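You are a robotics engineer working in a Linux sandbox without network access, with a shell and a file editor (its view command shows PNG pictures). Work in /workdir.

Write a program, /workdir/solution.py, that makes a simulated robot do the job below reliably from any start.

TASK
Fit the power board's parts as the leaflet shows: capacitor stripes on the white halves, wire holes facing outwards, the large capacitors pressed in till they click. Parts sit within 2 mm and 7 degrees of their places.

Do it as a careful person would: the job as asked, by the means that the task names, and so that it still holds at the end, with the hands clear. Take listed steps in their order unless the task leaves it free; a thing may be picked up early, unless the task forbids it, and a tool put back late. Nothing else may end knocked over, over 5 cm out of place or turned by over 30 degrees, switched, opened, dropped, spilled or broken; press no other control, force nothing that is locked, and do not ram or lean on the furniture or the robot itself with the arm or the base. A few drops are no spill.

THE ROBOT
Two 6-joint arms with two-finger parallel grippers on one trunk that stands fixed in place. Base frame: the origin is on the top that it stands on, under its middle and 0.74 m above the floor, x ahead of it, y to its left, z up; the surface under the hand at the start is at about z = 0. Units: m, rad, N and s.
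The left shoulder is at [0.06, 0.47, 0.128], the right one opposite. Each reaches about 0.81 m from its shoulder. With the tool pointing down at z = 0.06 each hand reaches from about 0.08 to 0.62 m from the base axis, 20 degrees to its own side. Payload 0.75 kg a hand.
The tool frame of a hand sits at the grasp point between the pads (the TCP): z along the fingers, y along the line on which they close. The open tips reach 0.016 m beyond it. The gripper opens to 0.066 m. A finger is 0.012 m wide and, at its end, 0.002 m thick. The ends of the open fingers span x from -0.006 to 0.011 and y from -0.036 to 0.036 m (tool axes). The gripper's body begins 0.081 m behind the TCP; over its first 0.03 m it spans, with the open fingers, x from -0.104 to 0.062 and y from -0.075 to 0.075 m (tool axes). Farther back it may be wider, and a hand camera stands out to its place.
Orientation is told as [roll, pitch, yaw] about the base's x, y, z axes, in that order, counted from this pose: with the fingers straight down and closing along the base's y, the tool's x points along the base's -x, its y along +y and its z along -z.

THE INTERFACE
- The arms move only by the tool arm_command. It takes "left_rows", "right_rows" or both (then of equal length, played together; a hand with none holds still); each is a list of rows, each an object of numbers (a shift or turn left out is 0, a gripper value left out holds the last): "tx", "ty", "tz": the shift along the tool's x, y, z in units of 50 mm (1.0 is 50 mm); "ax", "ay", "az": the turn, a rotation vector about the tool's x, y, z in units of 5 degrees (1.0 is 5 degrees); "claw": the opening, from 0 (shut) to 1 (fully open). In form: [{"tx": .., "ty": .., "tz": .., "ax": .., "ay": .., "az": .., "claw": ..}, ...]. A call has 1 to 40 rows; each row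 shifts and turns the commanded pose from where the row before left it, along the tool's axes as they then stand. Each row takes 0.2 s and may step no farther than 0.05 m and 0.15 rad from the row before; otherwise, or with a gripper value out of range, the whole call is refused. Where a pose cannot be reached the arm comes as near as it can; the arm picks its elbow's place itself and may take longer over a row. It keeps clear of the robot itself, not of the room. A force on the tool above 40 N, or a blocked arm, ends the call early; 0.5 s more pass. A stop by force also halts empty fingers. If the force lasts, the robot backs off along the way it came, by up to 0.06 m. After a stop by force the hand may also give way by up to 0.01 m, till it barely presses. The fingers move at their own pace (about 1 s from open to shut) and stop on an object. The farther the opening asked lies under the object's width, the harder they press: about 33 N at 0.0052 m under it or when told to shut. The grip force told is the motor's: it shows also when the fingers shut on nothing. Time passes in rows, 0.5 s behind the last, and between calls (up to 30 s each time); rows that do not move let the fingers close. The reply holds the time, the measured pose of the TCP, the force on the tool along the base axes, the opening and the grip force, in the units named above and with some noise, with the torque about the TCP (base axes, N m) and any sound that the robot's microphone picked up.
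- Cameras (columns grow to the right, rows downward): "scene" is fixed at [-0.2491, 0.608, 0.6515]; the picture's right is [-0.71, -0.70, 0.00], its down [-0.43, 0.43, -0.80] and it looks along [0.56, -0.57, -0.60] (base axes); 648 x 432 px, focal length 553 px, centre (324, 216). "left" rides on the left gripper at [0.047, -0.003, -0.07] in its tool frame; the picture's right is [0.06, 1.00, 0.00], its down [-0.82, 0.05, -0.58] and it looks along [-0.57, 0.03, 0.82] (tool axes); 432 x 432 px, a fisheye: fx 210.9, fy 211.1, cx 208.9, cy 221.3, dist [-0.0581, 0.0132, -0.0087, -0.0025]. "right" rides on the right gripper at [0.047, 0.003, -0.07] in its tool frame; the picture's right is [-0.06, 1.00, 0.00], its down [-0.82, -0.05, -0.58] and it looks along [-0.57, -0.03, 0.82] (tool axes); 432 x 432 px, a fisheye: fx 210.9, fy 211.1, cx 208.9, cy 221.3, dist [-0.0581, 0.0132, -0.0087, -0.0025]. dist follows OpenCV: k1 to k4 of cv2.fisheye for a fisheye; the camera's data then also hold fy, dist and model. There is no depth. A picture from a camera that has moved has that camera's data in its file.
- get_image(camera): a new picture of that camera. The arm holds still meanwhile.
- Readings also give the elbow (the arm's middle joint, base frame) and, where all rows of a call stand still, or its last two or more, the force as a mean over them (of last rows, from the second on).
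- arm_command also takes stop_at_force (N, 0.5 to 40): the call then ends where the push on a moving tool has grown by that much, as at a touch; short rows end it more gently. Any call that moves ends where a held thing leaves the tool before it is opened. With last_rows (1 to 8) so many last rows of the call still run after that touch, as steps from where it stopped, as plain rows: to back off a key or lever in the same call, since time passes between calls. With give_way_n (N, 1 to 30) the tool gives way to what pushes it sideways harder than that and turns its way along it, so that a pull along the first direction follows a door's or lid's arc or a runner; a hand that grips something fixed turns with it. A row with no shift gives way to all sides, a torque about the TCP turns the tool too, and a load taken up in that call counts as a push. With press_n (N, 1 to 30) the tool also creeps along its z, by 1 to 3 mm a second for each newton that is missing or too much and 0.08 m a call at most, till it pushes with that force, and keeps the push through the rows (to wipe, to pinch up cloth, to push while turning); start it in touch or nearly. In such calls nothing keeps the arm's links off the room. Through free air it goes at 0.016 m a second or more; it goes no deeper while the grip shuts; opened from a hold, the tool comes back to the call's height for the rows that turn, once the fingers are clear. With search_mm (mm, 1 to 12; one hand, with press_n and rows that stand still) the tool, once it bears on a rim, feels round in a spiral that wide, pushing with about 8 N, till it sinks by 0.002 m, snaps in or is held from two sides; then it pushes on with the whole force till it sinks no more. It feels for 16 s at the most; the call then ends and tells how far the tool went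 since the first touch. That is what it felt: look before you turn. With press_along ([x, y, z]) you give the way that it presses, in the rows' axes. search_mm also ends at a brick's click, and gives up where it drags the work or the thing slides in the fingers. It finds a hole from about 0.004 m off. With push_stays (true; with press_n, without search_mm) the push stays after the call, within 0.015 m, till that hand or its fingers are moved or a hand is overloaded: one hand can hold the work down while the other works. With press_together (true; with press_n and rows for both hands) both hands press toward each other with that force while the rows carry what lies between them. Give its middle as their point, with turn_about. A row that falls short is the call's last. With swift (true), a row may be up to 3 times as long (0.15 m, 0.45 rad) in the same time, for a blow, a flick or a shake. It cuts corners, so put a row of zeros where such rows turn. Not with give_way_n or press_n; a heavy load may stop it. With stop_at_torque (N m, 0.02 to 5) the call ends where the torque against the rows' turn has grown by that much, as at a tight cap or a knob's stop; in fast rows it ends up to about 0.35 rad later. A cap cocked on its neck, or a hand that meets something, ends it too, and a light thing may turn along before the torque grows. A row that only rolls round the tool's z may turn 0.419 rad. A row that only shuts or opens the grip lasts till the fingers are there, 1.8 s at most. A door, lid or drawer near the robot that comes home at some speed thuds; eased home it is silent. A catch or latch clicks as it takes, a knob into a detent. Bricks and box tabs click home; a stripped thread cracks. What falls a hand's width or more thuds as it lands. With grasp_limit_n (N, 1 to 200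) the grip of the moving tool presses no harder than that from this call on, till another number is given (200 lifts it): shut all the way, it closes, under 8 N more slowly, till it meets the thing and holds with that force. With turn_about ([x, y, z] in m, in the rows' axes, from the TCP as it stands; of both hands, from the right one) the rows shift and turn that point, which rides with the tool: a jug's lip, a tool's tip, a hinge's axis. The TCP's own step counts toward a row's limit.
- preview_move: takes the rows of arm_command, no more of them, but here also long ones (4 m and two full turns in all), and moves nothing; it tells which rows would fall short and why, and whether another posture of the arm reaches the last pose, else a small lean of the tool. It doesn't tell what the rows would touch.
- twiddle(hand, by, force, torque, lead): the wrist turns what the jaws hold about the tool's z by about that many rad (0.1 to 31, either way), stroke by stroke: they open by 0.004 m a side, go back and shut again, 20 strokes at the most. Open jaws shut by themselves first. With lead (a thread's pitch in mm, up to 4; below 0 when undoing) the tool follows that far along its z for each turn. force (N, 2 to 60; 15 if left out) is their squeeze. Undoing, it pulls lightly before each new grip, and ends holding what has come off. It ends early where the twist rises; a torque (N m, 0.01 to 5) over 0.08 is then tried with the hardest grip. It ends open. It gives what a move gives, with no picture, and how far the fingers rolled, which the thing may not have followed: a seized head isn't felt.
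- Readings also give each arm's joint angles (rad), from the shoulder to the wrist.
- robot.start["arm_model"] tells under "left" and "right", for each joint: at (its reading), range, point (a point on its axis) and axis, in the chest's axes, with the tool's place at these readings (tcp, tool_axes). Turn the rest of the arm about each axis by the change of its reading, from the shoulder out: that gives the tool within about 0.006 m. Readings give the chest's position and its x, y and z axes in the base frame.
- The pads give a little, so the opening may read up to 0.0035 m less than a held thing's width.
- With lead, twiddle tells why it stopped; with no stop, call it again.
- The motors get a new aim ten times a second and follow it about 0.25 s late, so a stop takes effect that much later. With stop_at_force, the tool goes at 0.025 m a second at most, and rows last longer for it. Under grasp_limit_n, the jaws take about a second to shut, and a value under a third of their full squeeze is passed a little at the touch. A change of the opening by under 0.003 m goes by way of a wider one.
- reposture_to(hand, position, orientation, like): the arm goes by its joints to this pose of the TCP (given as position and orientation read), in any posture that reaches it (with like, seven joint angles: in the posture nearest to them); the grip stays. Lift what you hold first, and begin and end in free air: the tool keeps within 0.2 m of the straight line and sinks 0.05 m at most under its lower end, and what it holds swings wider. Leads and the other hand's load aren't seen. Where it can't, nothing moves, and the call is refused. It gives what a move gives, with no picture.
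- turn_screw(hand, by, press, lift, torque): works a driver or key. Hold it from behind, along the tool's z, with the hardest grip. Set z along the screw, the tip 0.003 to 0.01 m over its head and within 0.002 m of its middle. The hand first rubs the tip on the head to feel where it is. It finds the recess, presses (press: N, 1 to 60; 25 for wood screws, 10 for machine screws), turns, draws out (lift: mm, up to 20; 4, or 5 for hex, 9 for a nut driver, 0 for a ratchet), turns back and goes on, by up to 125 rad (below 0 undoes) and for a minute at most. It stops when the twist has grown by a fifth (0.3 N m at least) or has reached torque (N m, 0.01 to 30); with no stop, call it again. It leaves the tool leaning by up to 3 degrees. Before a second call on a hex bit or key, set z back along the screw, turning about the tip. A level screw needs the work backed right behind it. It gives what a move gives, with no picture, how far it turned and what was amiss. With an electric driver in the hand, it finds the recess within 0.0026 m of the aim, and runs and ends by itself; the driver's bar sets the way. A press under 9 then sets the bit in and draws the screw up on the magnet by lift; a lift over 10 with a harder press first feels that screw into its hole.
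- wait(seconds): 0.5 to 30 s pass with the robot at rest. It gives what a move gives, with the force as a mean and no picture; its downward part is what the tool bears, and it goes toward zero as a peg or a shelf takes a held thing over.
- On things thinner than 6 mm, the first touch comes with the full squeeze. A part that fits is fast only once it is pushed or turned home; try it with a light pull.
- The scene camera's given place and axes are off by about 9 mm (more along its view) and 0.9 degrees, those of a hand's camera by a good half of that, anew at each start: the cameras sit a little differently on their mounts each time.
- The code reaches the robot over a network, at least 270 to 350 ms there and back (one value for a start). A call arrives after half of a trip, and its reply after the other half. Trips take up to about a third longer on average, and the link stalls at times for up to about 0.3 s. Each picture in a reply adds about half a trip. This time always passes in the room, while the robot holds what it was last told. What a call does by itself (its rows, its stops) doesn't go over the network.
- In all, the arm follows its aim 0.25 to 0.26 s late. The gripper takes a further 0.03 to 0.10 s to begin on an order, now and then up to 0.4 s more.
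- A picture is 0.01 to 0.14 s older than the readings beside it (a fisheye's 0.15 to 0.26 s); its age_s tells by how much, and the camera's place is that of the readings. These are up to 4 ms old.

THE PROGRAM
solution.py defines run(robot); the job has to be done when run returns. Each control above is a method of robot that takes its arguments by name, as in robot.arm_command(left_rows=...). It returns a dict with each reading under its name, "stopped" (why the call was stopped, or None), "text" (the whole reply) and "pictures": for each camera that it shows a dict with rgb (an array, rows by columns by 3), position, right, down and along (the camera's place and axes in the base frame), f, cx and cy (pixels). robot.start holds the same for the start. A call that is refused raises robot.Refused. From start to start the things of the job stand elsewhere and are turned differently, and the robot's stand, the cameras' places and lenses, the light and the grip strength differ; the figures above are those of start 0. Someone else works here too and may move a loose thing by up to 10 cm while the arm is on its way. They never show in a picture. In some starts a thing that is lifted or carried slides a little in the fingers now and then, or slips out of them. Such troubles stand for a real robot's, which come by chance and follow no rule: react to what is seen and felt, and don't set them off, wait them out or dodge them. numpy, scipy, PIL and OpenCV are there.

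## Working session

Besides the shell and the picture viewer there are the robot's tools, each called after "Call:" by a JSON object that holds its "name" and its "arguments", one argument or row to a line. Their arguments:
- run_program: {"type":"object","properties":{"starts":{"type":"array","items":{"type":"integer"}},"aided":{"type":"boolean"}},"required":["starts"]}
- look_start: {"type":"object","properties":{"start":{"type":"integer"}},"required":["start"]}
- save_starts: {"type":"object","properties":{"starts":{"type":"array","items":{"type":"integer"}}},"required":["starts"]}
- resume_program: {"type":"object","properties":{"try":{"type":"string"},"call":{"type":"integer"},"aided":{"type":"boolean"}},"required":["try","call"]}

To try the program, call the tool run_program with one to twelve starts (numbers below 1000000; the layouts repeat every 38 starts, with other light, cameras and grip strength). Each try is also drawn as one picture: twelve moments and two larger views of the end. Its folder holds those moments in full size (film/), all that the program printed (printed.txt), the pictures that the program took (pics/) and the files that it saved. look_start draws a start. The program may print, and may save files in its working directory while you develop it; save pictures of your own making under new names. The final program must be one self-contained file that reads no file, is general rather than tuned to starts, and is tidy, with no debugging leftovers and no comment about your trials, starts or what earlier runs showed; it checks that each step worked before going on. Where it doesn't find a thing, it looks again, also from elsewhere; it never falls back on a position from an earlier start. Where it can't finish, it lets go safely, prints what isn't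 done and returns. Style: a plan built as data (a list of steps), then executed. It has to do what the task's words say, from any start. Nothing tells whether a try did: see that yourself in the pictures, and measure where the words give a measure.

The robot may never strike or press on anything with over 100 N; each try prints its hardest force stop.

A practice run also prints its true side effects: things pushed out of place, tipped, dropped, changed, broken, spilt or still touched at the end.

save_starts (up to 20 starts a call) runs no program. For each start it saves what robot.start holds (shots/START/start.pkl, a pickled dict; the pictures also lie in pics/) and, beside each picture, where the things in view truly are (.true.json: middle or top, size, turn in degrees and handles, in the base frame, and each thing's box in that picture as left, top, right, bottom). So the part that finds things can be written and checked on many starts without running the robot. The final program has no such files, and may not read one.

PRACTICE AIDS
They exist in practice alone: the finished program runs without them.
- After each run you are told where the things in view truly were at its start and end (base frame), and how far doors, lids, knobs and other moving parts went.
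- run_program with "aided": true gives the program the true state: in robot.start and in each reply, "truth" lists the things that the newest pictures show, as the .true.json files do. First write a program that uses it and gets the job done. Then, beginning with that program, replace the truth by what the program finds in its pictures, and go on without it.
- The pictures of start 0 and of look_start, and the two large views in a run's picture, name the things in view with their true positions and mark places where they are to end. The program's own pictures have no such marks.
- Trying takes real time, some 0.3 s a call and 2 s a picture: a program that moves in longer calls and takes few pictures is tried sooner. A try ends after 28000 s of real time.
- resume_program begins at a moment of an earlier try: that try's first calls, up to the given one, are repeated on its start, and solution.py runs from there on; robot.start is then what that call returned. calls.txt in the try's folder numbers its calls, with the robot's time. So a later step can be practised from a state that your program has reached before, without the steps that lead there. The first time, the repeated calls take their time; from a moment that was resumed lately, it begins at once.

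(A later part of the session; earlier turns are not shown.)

```bash
cd /workdir/src; cat 35_* 37_* 40_*
```

```text
# ---------------------------------------------------------------- motion

FULL_OPENING = 0.066
ROW_SHIFT, ROW_TURN = 0.048, 0.145
STILL = {"tx": 0.0}


class Trouble(Exception):
    """A step did not work out."""


class Arm(Kinematics):
    """Drives one arm. The aims lead the motors by as much as friction and weight hold them back."""

    FRICTION = np.array([0.0022, 0.0025, 0.002, 0.0035, 0.0035, 0.003])
    LOADED_FRICTION = np.array([0.0, 0.00975, 0.0055, 0.0, 0.0, 0.0])
    SAG = np.array([0.0, 0.0165, 0.0075, 0.0, 0.001, 0.0])
    SCATTER = np.array([0.0017, 0.003, 0.003, 0.0025, 0.0025, 0.0025])
    STIFFNESS = np.array([43, 265, 227, 14, 37, 14])

    def __init__(self, side, robot):
        super().__init__(side, robot.start)
        self.robot, self.bias, self.clicked = robot, np.zeros(6), False
        self.read(robot.start)
        self.take_aim(self.at)

    def read(self, reply):
        roll, pitch, yaw = reply[self.side + "_orientation"]
        self.at = self.nominal_joints(pose(pointing(yaw, pitch, roll), reply[self.side + "_position"]))
        self.opening = reply[self.side + "_grip_width"]
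        self.clicked |= "snap" in str(reply.get("heard"))
        self.reply = reply

    def take_aim(self, guess):
        """Sets the aim to where the arm is, so that later rows count from a known pose. Else it is guessed."""
        told = {key: self.reply[f"{self.side}_{key}"] for key in ("position", "orientation")}
        try:
            reply = self.robot.reposture_to(hand=self.side, like=self.reply[self.side + "_joint angles"], **told)
        except self.robot.Refused:
            self.aim, self.aim_guessed = guess, True
            return
        self.aim, self.aim_guessed = self.at, False
        self.read(reply)

    def here(self):
        return self.tool(self.at)

    def look(self):
        view = View(self.robot.get_image(camera=self.side)["pictures"][self.side], self.grey)
        self.at = self.nominal_joints(view.told @ inverse(self.told_mount))
        view.arm, view.joints = self, self.at
        view.pose = self.camera(self.at)
        return view

    def rows(self, aims):
        """The rows that take the aim through these joint angles."""
        rows, before = [], self.nominal(self.aim)
        for q in aims:
            goal = self.nominal(q)
            distance, angle = apart(before, goal)
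            count = int(max(distance / ROW_SHIFT, angle / ROW_TURN)) + 1
            for after in [blend(before, goal, (i + 1) / count) for i in range(count)]:
                step = to_twist(inverse(before) @ after) / np.repeat([5 * DEG, 0.05], 3)
                rows.append(dict(zip(("ax", "ay", "az", "tx", "ty", "tz"), step.tolist())))
                before = after
            self.aim = q
        return rows

    def send(self, rows, **options):
        for i in range(0, len(rows), 40):
            self.read(self.robot.arm_command(**{self.side + "_rows": rows[i:i + 40]}, **options))
            stopped = self.reply["stopped"]
            if stopped:
                self.take_aim(self.at)
                raise Trouble(f"the {self.side} arm was stopped: {stopped}")

    def lead(self, q, directions):
        """How far the aim lies from a posture at which the joints arrive in these directions."""
        load = self.load(q)
        return self.bias - self.SAG * load + directions * (self.FRICTION + self.LOADED_FRICTION * abs(load))

    def rise(self, q, tip=np.eye(4)):
        """How fast each joint lifts the tool, or a frame that rides on it."""
        heights = np.array([(self.tool(q + d) @ tip)[2, 3] for d in np.eye(7, 6) * 1e-5])
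        return (heights[:6] - heights[6]) / 1e-5

    def follow(self, path, opening=None, rest=0, free=True, push=0.0, **options):
        """Moves the motors along a path of joint angles, through free air or pushing down with a force.

        A joint that is not to move keeps its aim.
        """
        aims, aim, before, asked = [], self.aim, self.at, np.zeros(6, bool)
        for q in path:
            moving = abs(q - before) > 0.0005
            lead = self.lead(q, np.sign(q - before))
            if push:
                lead -= push * self.rise(q) / self.STIFFNESS
            aim, before = np.where(moving, q + lead, aim), np.where(moving, q, before)
            aims.append(aim)
            asked |= moving
        rows = self.rows(aims) + [STILL] * rest
        if opening is not None:
            rows[0]["claw"] = min(opening / FULL_OPENING, 1.0)
        self.send(rows, **options)
        if free:
            distance, angle = apart(self.nominal(before), self.nominal(self.at))
            if distance > 0.018 or angle > 7 * DEG:
                self.take_aim(self.aim + self.at - before)
                raise Trouble(f"the {self.side} arm fell short of its aim")
            if rest:
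                self.bias = np.clip(self.bias + 0.2 * asked * np.clip(before - self.at, -0.008, 0.008), -0.015, 0.015)

    def sink(self, tip, height):
        """Lowers a frame on the tool by the shoulder alone, which keeps it steadiest, to a height or onto a stop."""
        step = np.zeros(6)
        step[1] = (height - (self.here() @ tip)[2, 3]) / self.rise(self.at, tip)[1]
        self.follow([self.at + step], rest=1, free=False)

    def bear(self, force, tip=np.eye(4)):
        """Presses a frame on the tool straight down with a force (N), and in no other way."""
        rise = self.rise(self.at, tip)
        lead = self.lead(self.at, -np.sign(rise) * (abs(rise) > 0.1) * (force > 0))
        self.send(self.rows([self.at + lead - force * rise / self.STIFFNESS]) + [STILL] * 2)

    def grip(self, opening):
        self.send([{"claw": min(opening / FULL_OPENING, 1.0)}])

    def correction(self, goal, tip, tolerance, loose=()):
        """The miss of a frame that rides on the tool, in tolerances, and the joint steps that mend it best.

        Every joint that moves adds scatter, so as few move as need be. Loose joints are left to a later move.
        """
        def miss(q):
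            now = self.tool(q) @ tip
            return np.r_[rotvec(goal[:3, :3] @ now[:3, :3].T), goal[:3, 3] - now[:3, 3]] / tolerance

        error = miss(self.at)
        J = np.stack([(error - miss(self.at + d)) / 1e-5 for d in np.eye(6) * 1e-5], 1)
        options = []
        for chosen in itertools.product((False, True), repeat=6):
            used = np.array(chosen)
            if used[list(loose)].all():
                step = np.zeros(6)
                step[used] = np.linalg.lstsq(J[:, used], error, rcond=None)[0]
                left = np.linalg.norm(error - J @ step)
                step[list(loose)], used[list(loose)] = 0, False
                options.append((np.hypot(left, np.linalg.norm((J * self.SCATTER)[:, used])), step))
        return options[0][0], min(options[1:], key=lambda option: option[0])[1]

    def settle(self, goal, tolerance, tip=np.eye(4), loose=(), tries=2):
        """Brings the tool, or a frame that rides on it, to a pose near by. Tells the miss in tolerances."""
        miss, step = self.correction(goal, tip, tolerance, loose)
        for _ in range(tries):
            if miss > 1:
                self.follow([self.at + step], rest=1)
                miss, step = self.correction(goal, tip, tolerance, loose)
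        return miss

    def joint_line(self, start, goal, pace=0.88):
        """Joint angles from start to goal, a row apart."""
        tools = [self.nominal(start + (goal - start) * t) for t in np.linspace(0, 1, 9)]
        steps = np.array([apart(a, b) for a, b in zip(tools, tools[1:])]) / [ROW_SHIFT, ROW_TURN]
        count = int(8 * steps.max() / pace) + 1
        return [start + (goal - start) * (i + 1) / count for i in range(count)]

    def move(self, tools, step=0.012, **options):
        """Moves the tool in straight lines through these poses."""
        path = [self.at]
        for start, goal in zip([self.here()] + tools, tools):
            distance, angle = apart(start, goal)
            count = int(max(distance / step, angle / 0.12)) + 1
            for i in range(count):
                q = self.joints(blend(start, goal, (i + 1) / count))
                if q is None or np.any(q < JOINT_LOW) or np.any(q > JOINT_HIGH) or abs(q - path[-1]).max() > 1:
                    raise Trouble(f"the {self.side} arm does not reach far enough")
                path.append(q)
        self.follow(path[1:], **options)


def within(degrees, sideways, height):
    """A tolerance for Arm.settle, from degrees and millimetres."""
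    return np.array([degrees * DEG] * 3 + [sideways * MM] * 2 + [height * MM])

# ---------------------------------------------------------------- ways through the room

TABLE = box((-1500, 1500), (-1500, 1500), (-300, 0))
POST = column(52, (0, 85)) + prism(rectangle((-30, 30), (-30, 30), 60), rectangle((-190, -110), (-40, 40), 560))
BEYOND = box((300, 900), (548, 900), (0, 125)) + box((560, 900), (580, 900), (0, 350)) + box((200, 900), (-900, -470), (0, 80))


def effort(a, b):
    """How long the way between two postures is, roughly in seconds."""
    return np.linalg.norm((b - a) * [2, 2, 1.5, 0.8, 1, 0.8])


def clearance(arm, q, carried, obstacles):
    """The room that an arm in this posture has to the obstacles and to itself."""
    front, upper = arm.bodies(q, carried)
    return min(front.gap(obstacles), front[:-1].gap(upper + arm.guard))


def is_clear(arm, stops, carried, obstacles, room):
    """Whether the way through these postures keeps its distance, which may shrink towards its ends."""
    way = [stops[0]] + [q for a, b in zip(stops, stops[1:]) for q in arm.joint_line(a, b, 0.4)]
    first, last = (clearance(arm, q, carried, obstacles) - MM for q in (way[0], way[-1]))
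    order = np.random.default_rng(0).permutation(len(way))
    return all(clearance(arm, way[i], carried, obstacles)
               > min(room, first + 0.15 * room * i, last + 0.15 * room * (len(way) - 1 - i)) for i in order)


def ways_out(arm, q):
    """Postures that lie above or behind a posture."""
    tool = arm.tool(q)
    poses = [shift(z=up) @ tool for up in (0.04, 0.09, 0.16)] + [tool @ shift(z=-back) for back in (0.05, 0.12)]
    raised = [q - [0, lift, 0, 0, 0, 0] for lift in (0.15, 0.35) if q[1] - lift > EASY_LOW[1]]
    return [p for p in map(arm.reach, poses) if p is not None] + raised


def find_way(arm, goal, carried, obstacles):
    """A clear way from the arm's posture to another, as postures a row apart, or None."""
    def length(stops):
        return sum(effort(a, b) + 0.03 for a, b in zip(stops, stops[1:]))

    outs = [[]] + [[q] for q in ways_out(arm, arm.at)]
    ins = [[]] + [[q] for q in ways_out(arm, goal)]
    options = sorted(([arm.at, *a, *b, goal] for a in outs for b in ins), key=length)
    rng = np.random.default_rng(0)
    detours = []
    for stops in options * 4:
        middle = (arm.at + goal) / 2 + rng.normal(size=6) * [0.3, 0.25, 0.25, 0.3, 0.3, 0.8] - [0, 0.3, 0, 0, 0, 0]
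        half = len(stops) // 2
        detours.append([*stops[:half], np.clip(middle, EASY_LOW, EASY_HIGH), *stops[half:]])
    for room, stops in itertools.product((0.02, 0.008), options + sorted(detours, key=length)):
        if is_clear(arm, stops, carried, obstacles, room):
            return [q for a, b in zip(stops, stops[1:]) for q in arm.joint_line(a, b)]
    return None


# ---------------------------------------------------------------- the board

BOARD_TOP = 0.022

# Each part's pins, in mm from its middle, in its own axes.
PINS = {
    "film capacitor": [(-11.1, 0), (11.1, 0)],
    "buzzer": [(-3.8, 0), (3.8, 0)],
    "screw terminal": [(-7.62, 0), (0, 0), (7.62, 0)],
    "choke": [(-5, 0), (5, 0)],
    "small capacitor": [(-3.75, 0), (3.75, 0)],
    "power relay": [(-3.78, 11), (3.78, 11), (0, -11)],
    "transformer": [(-12.5, -10), (-12.5, 10), (12.5, -5), (12.5, 5)],
    "heat sink": [(-13.4, 0), (-5.45, -4), (0, -4), (5.45, -4), (13.4, 0)],
    "large capacitor": [(-5, 0), (5, 0)],
}

# The leaflet, in its order: part, place on the board (mm) and turn (degrees). A capacitor's
# stripe is on its +x, a terminal's wire holes on its -y, a relay's bar on its +y.
LEAFLET = [
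    ("film capacitor", -72, -14, 0),
    ("buzzer", 82, 0, 0),
    ("screw terminal", -80, -52, 0),
    ("screw terminal", -38, -52, 0),
    ("choke", -26, -4, 0),
    ("small capacitor", 12, 0, 90),
    ("small capacitor", 48, 0, -90),
    ("power relay", 2, -42, 0),
    ("power relay", 38, -42, 0),
    ("power relay", 74, -42, 0),
    ("transformer", -70, 32, 0),
    ("heat sink", 72, 42, 0),
    ("large capacitor", -16, 40, 0),
    ("large capacitor", 26, 40, 0),
]


def pin_points(name):
    return np.array([(x, y, 0) for x, y in PINS[name]]) * MM


def place_pose(x, y, degrees):
    return pose(rz(degrees * DEG), (x * MM, y * MM, 0))


HOLES = np.vstack([moved(place_pose(*place), pin_points(name)) for name, *place in LEAFLET])


def board_guesses(view):
    """Poses of green patches on the table that have about the board's size, the likeliest first."""
    step = 0.003
    xs, ys = np.arange(-0.05, 0.7, step), np.arange(-0.5, 0.5, step)
    grid = np.stack(np.broadcast_arrays(xs, ys[:, None], BOARD_TOP), -1)
    red, green, blue = np.moveaxis(sample(view.rgb.astype(np.float32), view.pixels(grid)), -1, 0)
    mask = ((green > 1.2 * red + 5) & (green > 1.1 * blue + 5)).astype(np.uint8)
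    mask = cv2.morphologyEx(cv2.morphologyEx(mask, cv2.MORPH_CLOSE, np.ones((3, 3))), cv2.MORPH_OPEN, np.ones((3, 3)))
    guesses = []
    for outline in cv2.findContours(mask, cv2.RETR_EXTERNAL, cv2.CHAIN_APPROX_SIMPLE)[0]:
        (x, y), (length, width), angle = cv2.minAreaRect(outline)
        if length < width:
            length, width, angle = width, length, angle + 90
        misfit = np.hypot(length * step - 0.2, width * step - 0.13)
        if misfit < 0.07:
            middle = (xs[0] + x * step, ys[0] + y * step, BOARD_TOP)
            guesses += [(misfit, pose(rz((angle % 180 - half) * DEG), middle)) for half in (180, 0)]
    return [M for _, M in sorted(guesses, key=lambda guess: guess[0])]


def hole_candidates(view, camera, scale, reach):
    """Points of the board's plane that look like the holes' golden rings, for a camera's pose in the board's frame."""
    xs, ys = (np.arange(-r, r, 1 / scale) for r in reach)
    plane = np.stack([*np.meshgrid(xs, ys), np.zeros((len(ys), len(xs)))], -1) * MM
    flat = sample(view.rgb.astype(np.float32), view.pixels(plane, camera))
    flat /= view.grey.astype(np.float32)
    g = np.arange(-5 * scale, 5 * scale + 1) / scale
    r = np.hypot(*np.meshgrid(g, g))
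    core, ring, around = (np.exp(-((r - radius) / 0.75) ** 2) for radius in (0, 1.7, 3.4))
    core, ring, around = (kernel / kernel.sum() for kernel in (core, ring, around))
    gold = cv2.filter2D(flat @ np.float32([2, 1, -3]), -1, ring - around)
    score = gold + cv2.filter2D(flat[..., 0], -1, ring - core)
    peak = (score == cv2.dilate(score, np.ones((4 * scale + 1,) * 2))) & (gold > 0.08)
    i, j = np.nonzero(peak[1:-1, 1:-1])
    best = np.argsort(-score[i + 1, j + 1])[:80]
    i, j = i[best] + 1, j[best] + 1

    def between(before, after):
        return (before - after) / np.minimum(before - 2 * score[i, j] + after, -1e-9) / 2 / scale

    x = xs[j] + between(score[i, j - 1], score[i, j + 1])
    y = ys[i] + between(score[i - 1, j], score[i + 1, j])
    return np.c_[x, y, 0 * x] * MM


def fit_camera(view, camera, points, uv):
    """The camera's pose that shows these points at these pixels, and the fit's information."""
    for _ in range(6):
        now = view.pixels(points, camera)
        J = np.stack([(view.pixels(points, camera @ from_twist(d)) - now).ravel() / 1e-6
                      for d in np.eye(6) * 1e-6], 1)
        miss = np.linalg.norm(uv - now, axis=1)
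        weight = np.repeat(1 / (1 + (miss / max(0.25, 2 * np.median(miss))) ** 2), 2)
        information = J.T @ (J * weight[:, None]) + np.eye(6)
        camera = camera @ from_twist(np.linalg.solve(information, J.T @ (weight * (uv - now).ravel())))
    return camera, information / 0.15 ** 2


def match_holes(view, camera, found, guess, tolerances):
    """Pairs holes with candidates ever more tightly. Gives the camera, information and count."""
    uv, information, count = view.pixels(found, camera), None, 0
    for tolerance in tolerances:
        distance, index = cKDTree(found).query(guess)
        paired = distance < tolerance * MM
        count = paired.sum()
        if count < 7:
            return camera, None, 0
        camera, information = fit_camera(view, camera, HOLES[paired], uv[index[paired]])
        d = view.rays(uv, camera)
        found, guess = camera[:3, 3] - d * (camera[2, 3] / d[:, 2:]), HOLES
    return camera, information, count


def register_board(view, camera, doubt):
    """The camera's pose in the board's frame, from a guess that is off by up to doubt (m)."""
    if doubt > 0.002:
        found = hole_candidates(view, camera, 2, np.array([100, 65]) + doubt / MM)
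        if len(found) < 7:
            return camera, None, 0
        tree, options = cKDTree(found), []
        wide = doubt > 0.015
        for angle in np.arange(-12, 13, 2) * DEG if wide else (-2 * DEG, 0, 2 * DEG):
            for size in (0.88, 0.92, 0.96, 1, 1.04, 1.08, 1.13) if wide else (0.96, 1, 1.04):
                pattern = size * HOLES @ rz(angle).T
                moves = (found[:, None] - pattern).reshape(-1, 3)
                moves = moves[np.linalg.norm(moves, axis=1) < doubt]
                if len(moves):
                    votes = cKDTree(moves).query_ball_point(moves, 0.0025, return_length=True)
                    guess = pattern + moves[votes.argmax()]
                    options.append((np.exp(-(tree.query(guess)[0] / 0.0025) ** 2).sum(), guess))
        options.sort(key=lambda option: -option[0])
        tried = [match_holes(view, camera, found, guess, (3.5, 3, 2.5, 2, 1.2, 0.8))
                 for _, guess in options[:6]]
        camera, information, count = max(tried, key=lambda t: t[2], default=(camera, None, 0))
        if not count:
            return camera, None, 0
    found = hole_candidates(view, camera, 3, (95, 60))
    return match_holes(view, camera, found, HOLES, (2, 1, 0.7))


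class Calibration:
    """Finds the board's pose and both arms' errors from the hand cameras' views of the board."""

    UNSTEADY = np.diag(np.repeat([0.001, 0.0002], 3) ** 2)

    def __init__(self, arms, board):
        self.arms, self.board, self.sightings = arms, board, []

    def add(self, view, doubt, least=17):
        camera, information, count = register_board(view, inverse(self.board) @ view.pose, doubt)
        if count < least:
            return False
        root = np.linalg.cholesky(np.linalg.inv(np.linalg.inv(information) + self.UNSTEADY)).T
        self.sightings.append((view, inverse(camera), root))
        self.solve()
        return True

    def solve(self):
        def misses(x):
            self._set(x)
            back = inverse(self.board)
            seen = [root @ to_twist(from_board @ back @ view.arm.camera(view.joints))
                    for view, from_board, root in self.sightings]
            return np.concatenate(seen + [arm.errors / arm.SPREAD for arm in self.arms])

        yaw = rotvec(self.board[:3, :3])[2]
        x = np.concatenate([[*self.board[:2, 3], yaw]] + [arm.errors for arm in self.arms])
        self._set(least_squares(misses, x, loss="soft_l1", f_scale=2.5, x_scale=0.01, max_nfev=12, ftol=1e-4).x)

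    def views(self):
        """The pictures of the board, each with the camera's pose that its holes tell."""
        for view, from_board, _ in self.sightings:
            view.pose = self.board @ inverse(from_board)
        return [view for view, _, _ in self.sightings]

    def _set(self, x):
        self.board = pose(rz(x[2]), (x[0], x[1], BOARD_TOP))
        for arm, errors in zip(self.arms, np.split(x[3:], len(self.arms))):
            arm.set_errors(errors.copy())
```

```bash
cd /workdir/src; cat 41_* 45_* 46_*
```

```text
class BoardPattern:
    """The board's green pattern from above, by which it is found again when parts hide its holes."""

    REACH = np.array([94, 74])
    SCALES = (0.4, 1.0, 2.0)

    def __init__(self, views, board):
        self.patterns = {}
        for scale in self.SCALES:
            greens, weights = np.swapaxes([self.green(view, board, self.REACH, scale) for view in views], 0, 1)
            weights *= np.float32([view.worth(board[None, :3, 3])[0] + 5 for view in views])[:, None, None]
            seen = np.float32(weights.sum(0) > 0)
            self.patterns[scale] = detail((greens * weights).sum(0) / (weights.sum(0) + 1e-6), seen)

    @staticmethod
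    def green(view, board, reach, scale, blockers=Solids()):
        rgb, seen = view.flat(board, reach, scale, blockers)
        return (rgb[..., 1] - rgb[..., 0]) / (rgb[..., 1] + rgb[..., 0] + 0.15), seen

    def refine(self, view, board, blockers):
        """The board's pose near a guess, and how well the picture agrees with it."""
        x = np.zeros(3)
        for scale in (1.0, 1.0, 2.0, 2.0):
            green, seen = self.green(view, board @ pose(rz(x[2]), (x[0], x[1], 0)), self.REACH, scale, blockers)
            now, known = detail(green, seen), self.patterns[scale] * seen
            gx, gy = (g * seen * scale / MM for g in slopes(self.patterns[scale]))
            xs, ys = ((np.arange(n) - n // 2) / scale * MM for n in now.shape[::-1])
            J = np.stack([gx, gy, gy * xs - gx * ys[:, None]], -1).reshape(-1, 3)
            miss = (known - now * np.sqrt((known * known).sum() / ((now * now).sum() + 1e-9))).ravel()
            weighted = J.T / (1 + (miss / 0.05) ** 2) / 0.4 ** 2
            doubt = np.array([0.001, 0.001, 0.01])
            x += np.linalg.solve(weighted @ J + np.diag(doubt ** -2), weighted @ miss - x / doubt ** 2)
        return board @ pose(rz(x[2]), (x[0], x[1], 0)), agreement(now, known)

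    def search(self, view, board, blockers):
        """Like refine, for a board that may have been moved a long way."""
        for scale, doubt, angles in ((0.4, 130, np.arange(-45, 46, 3)), (1.0, 5, np.arange(-3, 4))):
            options = []
            for turned in (board @ pose(rz(angle * DEG)) for angle in angles):
                now = detail(*self.green(view, turned, self.REACH + doubt, scale, blockers))
                _, score, _, place = cv2.minMaxLoc(cv2.matchTemplate(now, self.patterns[scale], cv2.TM_CCORR))
                options.append((score, turned @ shift(*(np.array(place) / scale - doubt) * MM)))
            board = max(options, key=lambda option: option[0])[1]
        return self.refine(view, board, blockers)


# ---------------------------------------------------------------- what the parts look like

PIN_LENGTH = 6.0
PIN_DEPTH = PIN_LENGTH * MM
AXES = np.eye(3)
ROUND = np.array([rz(a) for a in np.arange(24) * 15 * DEG])
CUBE = np.array([R for R in (AXES[list(order)] * signs for order in itertools.permutations(range(3))
                             for signs in itertools.product((1, -1), repeat=3)) if np.linalg.det(R) > 0])
FOLD, CONTOUR, MARK, PIN = range(4)

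# Each colour beside the table's grey: mean and scatter of log brightness, log red/green and
# log blue/green, and how much it tells when it is found.
COLOURS = {
    "yellow": ((0.0, 0.14, -0.8), (0.6, 0.12, 0.35), 1.0),
    "sky": ((-0.25, -0.42, 0.22), (0.55, 0.22, 0.12), 1.0),
    "blue": ((-0.45, -0.35, 0.42), (0.55, 0.24, 0.2), 1.0),
    "purple": ((-0.45, 0.38, 0.68), (0.55, 0.25, 0.35), 1.0),
    "copper": ((-0.9, 0.58, -0.55), (0.65, 0.28, 0.33), 1.0),
    "black": ((-1.4, 0.04, 0.0), (0.72, 0.2, 0.14), 0.7),
    "cream": ((0.3, 0.035, -0.075), (0.6, 0.07, 0.06), 0.3),
    "label": ((0.4, 0.02, -0.01), (0.35, 0.1, 0.1), 0.3),
    "pale": ((0.1, 0.02, -0.02), (0.45, 0.12, 0.12), 0.4),
    "silver": ((0.05, 0.0, 0.0), (0.6, 0.1, 0.1), 0.4),
    "bright": ((0.55, 0.03, -0.06), (0.26, 0.08, 0.08), 0.0),
    "pink": ((0.15, 0.23, 0.0), (0.5, 0.075, 0.07), 0.0),
    "steel blue": ((0.05, -0.14, 0.12), (0.5, 0.055, 0.06), 0.0),
    "socket": ((-0.4, -0.03, 0.02), (1.1, 0.17, 0.11), 1.0),
}


def spread_over(low, high, spacing):
    """The middles of about equal pieces of a span."""
    count = max(1, round((high - low) / spacing))
    return low + (np.arange(count) + 0.5) * (high - low) / count


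class Model:
    """A thing's edges and coloured surfaces, put together in mm from boxes, drums, marks and pins."""

    def __init__(self, spacing=3.0):
        self.spacing = spacing
        self.boxes, self.drums, self.lines, self.spots = [], [], [], []

    def line(self, points, directions, lengths, normals, sort):
        """Adds edge points between faces with these two normals."""
        rows = np.zeros((len(points), 14))
        rows[:, :3], rows[:, 3:6], rows[:, 6:9], rows[:, 9:12] = points, directions, *normals
        rows[:, 12], rows[:, 13] = lengths, sort
        self.lines.append(rows)

    def edge(self, start, end, normals, sort=MARK):
        start, end = np.array(start, float), np.array(end, float)
        length = np.linalg.norm(end - start)
        shares = spread_over(0, length, self.spacing / (1 + (sort == PIN))) / length
        self.line(start + shares[:, None] * (end - start), unit(end - start), length / len(shares), normals, sort)

    def circle(self, radius, z, rises, x=0.0):
        """Adds a round edge between two faces whose normals rise by these angles (degrees)."""
        angles = spread_over(0, 2 * np.pi, min(self.spacing / radius, 0.8))
        out = np.c_[np.cos(angles), np.sin(angles), 0 * angles]
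        normals = [out * np.cos(rise * DEG) + UP * np.sin(rise * DEG) for rise in rises]
        self.line(out * radius + (x, 0, z), np.cross(UP, out), 2 * np.pi * radius / len(out), normals,
                  MARK if rises[0] == rises[1] else FOLD)

    def surface(self, points, normals, area, colour):
        self.spots += [[*p, *n, area / len(points), colour] for p, n in zip(*np.broadcast_arrays(points, normals))]

    def paint(self, covered, colour):
        for spot in self.spots:
            if covered(np.array(spot[:3]), np.array(spot[3:6])):
                spot[7] = colour

    def box(self, x, y, z, colour):
        spans = np.array([x, y, z], float)
        self.boxes.append(spans)
        for a, b, c in ((0, 1, 2), (1, 2, 0), (2, 0, 1)):
            for i, j in itertools.product((0, 1), repeat=2):
                corner = AXES[a] * spans[a, i] + AXES[b] * spans[b, j]
                self.edge(*(corner + AXES[c] * end for end in spans[c]), (AXES[a] * (2 * i - 1), AXES[b] * (2 * j - 1)), FOLD)
            grid = [AXES[b] * u + AXES[c] * v for u in spread_over(*spans[b], self.spacing)
                    for v in spread_over(*spans[c], self.spacing)]
            for i in (0, 1):
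                area = np.ptp(spans[b]) * np.ptp(spans[c])
                self.surface(np.array(grid) + AXES[a] * spans[a, i], AXES[a] * (2 * i - 1), area, colour)
        return self

    def drum(self, radius, z, colour, bevel=0.0):
        self.drums.append((radius, *z))
        out = ROUND[:, :, 0]
        for height in spread_over(*z, self.spacing):
            self.surface(out * radius + UP * height, out, 2 * np.pi * radius * np.ptp(z) / len(spread_over(*z, self.spacing)), colour)
        for height, facing in zip(z, (-1, 1)):
            self.circle(radius - bevel, height, (90 * facing, 45 * facing * bool(bevel)))
            if bevel:
                self.circle(radius, height - bevel * facing, (45 * facing, 0))
            self.surface(UP[None] * height, UP * facing, np.pi * 1.5 ** 2, colour)
            for r in spread_over(1.5, radius, self.spacing):
                self.surface(out[::1 if r > 5 else 3] * r + UP * height, UP * facing, 2 * np.pi * r * self.spacing, colour)
        return self

    def patch(self, x, y, z, facing, colour):
        """A rectangular mark on a face: one of the three spans is a single number."""
        spans = np.array([np.broadcast_to(span, 2) for span in (x, y, z)], float)
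        a = np.argmin(np.ptp(spans, axis=1))
        b, c, normal = (a + 1) % 3, (a + 2) % 3, AXES[a] * facing
        corners = [AXES[a] * spans[a, 0] + AXES[b] * spans[b, i] + AXES[c] * spans[c, j]
                   for i, j in ((0, 0), (1, 0), (1, 1), (0, 1))]
        for start, end in zip(corners, corners[1:] + corners[:1]):
            self.edge(start, end, (normal, normal))
        self.paint(lambda p, n: n @ normal > 0.9 and np.all((p > spans[:, 0] - 0.6) & (p < spans[:, 1] + 0.6)), None)
        grid = [AXES[a] * spans[a, 0] + AXES[b] * u + AXES[c] * v
                for u in spread_over(*spans[b], self.spacing) for v in spread_over(*spans[c], self.spacing)]
        self.surface(np.array(grid), normal, np.ptp(spans[b]) * np.ptp(spans[c]), colour)
        return self

    def dot(self, radius, z, colour, x=0.0):
        """A round mark on a top face."""
        self.circle(radius, z, (90, 90), x)
        self.paint(lambda p, n: n[2] > 0.9 and np.linalg.norm(p - (x, 0, z)) < radius + 0.4, colour)
        return self

    def stripe(self, radii, z, bevel, degrees, colour):
        """A stripe up a drum's +x side and over its shoulder."""
        for out in (rz(sign * degrees * DEG)[:, 0] for sign in (-1, 1)):
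            self.edge(*(out * radii[1] + UP * height for height in (z[0], z[1] - bevel)), (out, out))
            self.edge(*(out * radius + UP * z[1] for radius in (radii[0], radii[1] - bevel)), (UP, UP))
        self.paint(lambda p, n: p[2] > z[0] and p[0] > np.cos(degrees * DEG) * np.hypot(p[0], p[1]), colour)
        return self

    def pins(self, places):
        for x, y in places:
            self.edge((x, y, -0.5), (x, y, 0.5 - PIN_LENGTH), (0 * UP, 0 * UP), PIN)
        return self

    @cached_property
    def edges(self):
        """Points, directions, the two faces' normals, lengths and sorts, without buried points."""
        rows = np.vstack(self.lines)
        rows = rows[~self.covered(rows[:, :3] + 0.6 * (rows[:, 6:9] + rows[:, 9:12]), 0 * UP)].astype(np.float32)
        return rows[:, :3], rows[:, 3:6], rows[:, 6:9], rows[:, 9:12], rows[:, 12], rows[:, 13].astype(int)

    @cached_property
    def faces(self):
        """The surfaces' points, normals, areas and colour numbers, without buried points."""
        rows = np.array([spot[:7] + [list(COLOURS).index(spot[7])] for spot in self.spots if spot[7]], np.float32)
        rows = rows[~self.covered(rows[:, :3] + 0.6 * rows[:, 3:6], 0 * UP)]
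        return rows[:, :3], rows[:, 3:6], rows[:, 6], rows[:, 7].astype(int)

    def covered(self, points, ways):
        """Whether the ways that start at these points pass through the thing."""
        ways = np.where(abs(ways) < 1e-6, np.float32(1e-6), ways)
        hit = False
        for spans in self.boxes:
            near, far = ((spans[:, i].astype(np.float32) + inset - points) / ways for i, inset in ((0, 0.3), (1, -0.3)))
            low, high = np.minimum(near, far), np.maximum(near, far)
            enter = np.maximum(np.maximum(low[..., 0], low[..., 1]), np.maximum(low[..., 2], 0))
            hit = hit | (enter < np.minimum(np.minimum(high[..., 0], high[..., 1]), np.minimum(high[..., 2], 1)))
        (x, y, z), (u, v, w) = np.moveaxis(points, -1, 0), np.moveaxis(ways, -1, 0)
        for radius, bottom, top in self.drums:
            speed = u * u + v * v
            nearest = -(x * u + y * v) / speed
            half = np.sqrt(np.maximum(nearest ** 2 - (x * x + y * y - (radius - 0.3) ** 2) / speed, 0))
            near, far = (bottom + 0.3 - z) / w, (top - 0.3 - z) / w
            enter = np.maximum(np.maximum(nearest - half, np.minimum(near, far)), 0)
            hit = hit | (enter < np.minimum(np.minimum(nearest + half, np.maximum(near, far)), 1))
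        return hit

    def outline(self, eyes):
        """The edges as seen from these eyes (mm): points, directions, lengths, sorts, and which are in sight."""
        points, directions, first, second, lengths, sorts = self.edges
        grazing = np.linalg.norm(eyes, axis=1)[:, None] * np.where(sorts == MARK, 0.22, 0.06)
        first, second = (eyes @ n.T > (points * n).sum(1) + grazing for n in (first, second))
        points, directions, lengths = [np.broadcast_to(points, (len(eyes), *points.shape))], [directions], [lengths]
        facing, sorts = [first | second | (sorts == PIN)], [sorts + (first != second)]
        for radius, bottom, top in self.drums:
            heights = spread_over(bottom, top, self.spacing)
            half = np.arccos(np.minimum(radius / np.maximum(np.hypot(eyes[:, 0], eyes[:, 1]), 1e-6), 1))
            angles = np.repeat(np.arctan2(eyes[:, 1], eyes[:, 0])[:, None] + half[:, None] * [-1, 1], len(heights), 1)
            ring = np.broadcast_arrays(radius * np.cos(angles), radius * np.sin(angles), np.tile(heights, 2))
            points.append(np.stack(ring, -1).astype(np.float32))
            directions.append(np.tile(UP, (2 * len(heights), 1)))
            lengths.append(np.full(2 * len(heights), (top - bottom) / len(heights)))
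            facing.append(np.broadcast_to(half[:, None] > 0, angles.shape))
            sorts.append(np.full(angles.shape, CONTOUR))
        points = np.concatenate(points, 1)
        seen = np.concatenate(facing, 1) & ~self.covered(points, eyes[:, None] - points)
        return points, np.concatenate(directions), np.concatenate(lengths), np.concatenate(sorts, 1), seen


def capacitor(radius, height, colour):
    bevel, lid = 0.076 * radius, 0.682 * radius
    model = Model().drum(radius, (0, height), colour, bevel).stripe((lid, radius), (3.5, height), bevel, 29, "pale")
    return model.dot(lid, height, "silver")


def terminal():
    model = Model(2.5).box((-11.4, 11.4), (-5.8, 5.8), (0, 16.8), "sky")
    for x in (-7.62, 0, 7.62):
        model.dot(2.5, 16.8, None, x).patch((x - 2.1, x + 2.1), -5.8, (3.3, 9.7), -1, "socket")
    return model


def heat_sink():
    model = Model(4).box((-17, 17), (-1.6, 1.6), (0, 37.6), "black").box((-8, 8), (-6.3, -1.6), (2.4, 22.4), "black")
    for x in (-16.8, -13.5, -10.2, 10.2, 13.5, 16.8):
        model.box((x - 0.6, x + 0.6), (-6.3, 6.3), (0, 37.6), "black")
    for rows in model.lines:
        between_fins = (abs(rows[:, 0]) > 9) & (abs(rows[:, 0]) < 17.3)
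        rows[between_fins, 12] *= 0.3
    return model.patch((-2.2, 2.2), -6.3, (14.3, 18.7), -1, "silver")


def transformer():
    model = Model(4).box((-20.1, 20.1), (-17.1, 17.1), (0, 21.8), "blue").box((-13.4, 13.4), (-15, 15), (21.8, 27.9), "blue")
    return model.patch((-10.9, 10.9), (-12.4, 12.4), 27.9, 1, "label").patch((-19.3, -15), (-13.4, 13.4), 21.8, 1, "yellow")


MODELS = {
    "film capacitor": Model().box((-13, 13), (-5.3, 5.3), (0, 18.9), "yellow"),
    "buzzer": Model(2.5).drum(8.8, (0, 13.7), "black").dot(1.5, 13.7, "silver"),
    "screw terminal": terminal(),
    "choke": Model().drum(9.9, (0, 3), "black").drum(9.2, (3, 19), "copper").drum(9.9, (19, 21.9), "black"),
    "small capacitor": capacitor(7.9, 24.7, "purple"),
    "power relay": Model().box((-6.4, 6.4), (-14.5, 14.5), (0, 24.8), "cream").patch((-5.1, 5.1), (9, 12.6), 24.8, 1, "black"),
    "transformer": transformer(),
    "heat sink": heat_sink(),
    "large capacitor": capacitor(12.4, 39.7, "black"),
}

UNPOLARISED = ("film capacitor", "buzzer", "choke")


class Kind:
    """One sort of part. Its frame lies in the middle of its underside, with the pins along -z."""

    def __init__(self, name):
        self.name, self.pins = name, pin_points(name)
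        self.model = MODELS[name].pins(PINS[name])
        self.round = not self.model.boxes
        self.turns = (0, 180) if name in UNPOLARISED else (0,)
        corners = np.array([[(-r, r), (-r, r), z] for r, *z in self.model.drums] + self.model.boxes)
        low, high = corners[..., 0].min(0), corners[..., 1].max(0)
        self.size, self.middle = (high - low) * MM, (high + low) / 2 * MM
        self.radius = np.linalg.norm(self.size) / 2
        self.shoulder = self.size[2] if self.round else self.model.boxes[0][2, 1] * MM
        spans = [(self.pins[:, i].min() / MM - 0.7, self.pins[:, i].max() / MM + 0.7) for i in (0, 1)]
        self.body = column(high[0], (0, high[2])) if self.round else box(*zip(low, high))
        self.solids = self.body + box(*spans, (-PIN_LENGTH, 0))

    def grips(self):
        """The spins of the lines along which fingers may close on it, each with how far aside from its middle."""
        if self.name == "heat sink":
            return [(0, 0.0), (90, -0.0135), (90, 0.0135)]
        return [(spin, 0.0) for spin in range(0, 180, 30 if self.round else 90)]

    def lowest(self, R):
        """How far the part reaches below its middle in each of these turns."""
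        up = R[:, 2]
        reach = abs(up) @ self.size / 2
        if self.round:
            reach = np.hypot(up[:, 0], up[:, 1]) * self.size[0] / 2 + abs(up[:, 2]) * self.size[2] / 2
        return np.maximum(reach, (up @ (self.middle + UP * PIN_DEPTH - self.pins).T).max(1))


KINDS = {name: Kind(name) for name in MODELS}


class Part:
    """A part with its pose: in the room, or in the tool frame of the arm that holds it."""

    def __init__(self, kind, pose):
        self.kind, self.pose, self.odds = kind, pose, {kind.name: 1.0}
        self.holder, self.fitted = None, False
        self.width, self.measured, self.passes, self.troubles = 0.0, False, 0, 0

    @property
    def loose(self):
        return not self.holder and not self.fitted

    @property
    def foot(self):
        """The height of its lowest point."""
        return self.centre[2] - self.kind.lowest(self.pose[None, :3, :3])[0]

    @property
    def certainty(self):
        return self.odds[self.kind.name]

    @property
    def centre(self):
        return moved(self.pose, self.kind.middle)

    def solids(self):
        return self.kind.solids.at(self.pose)
```

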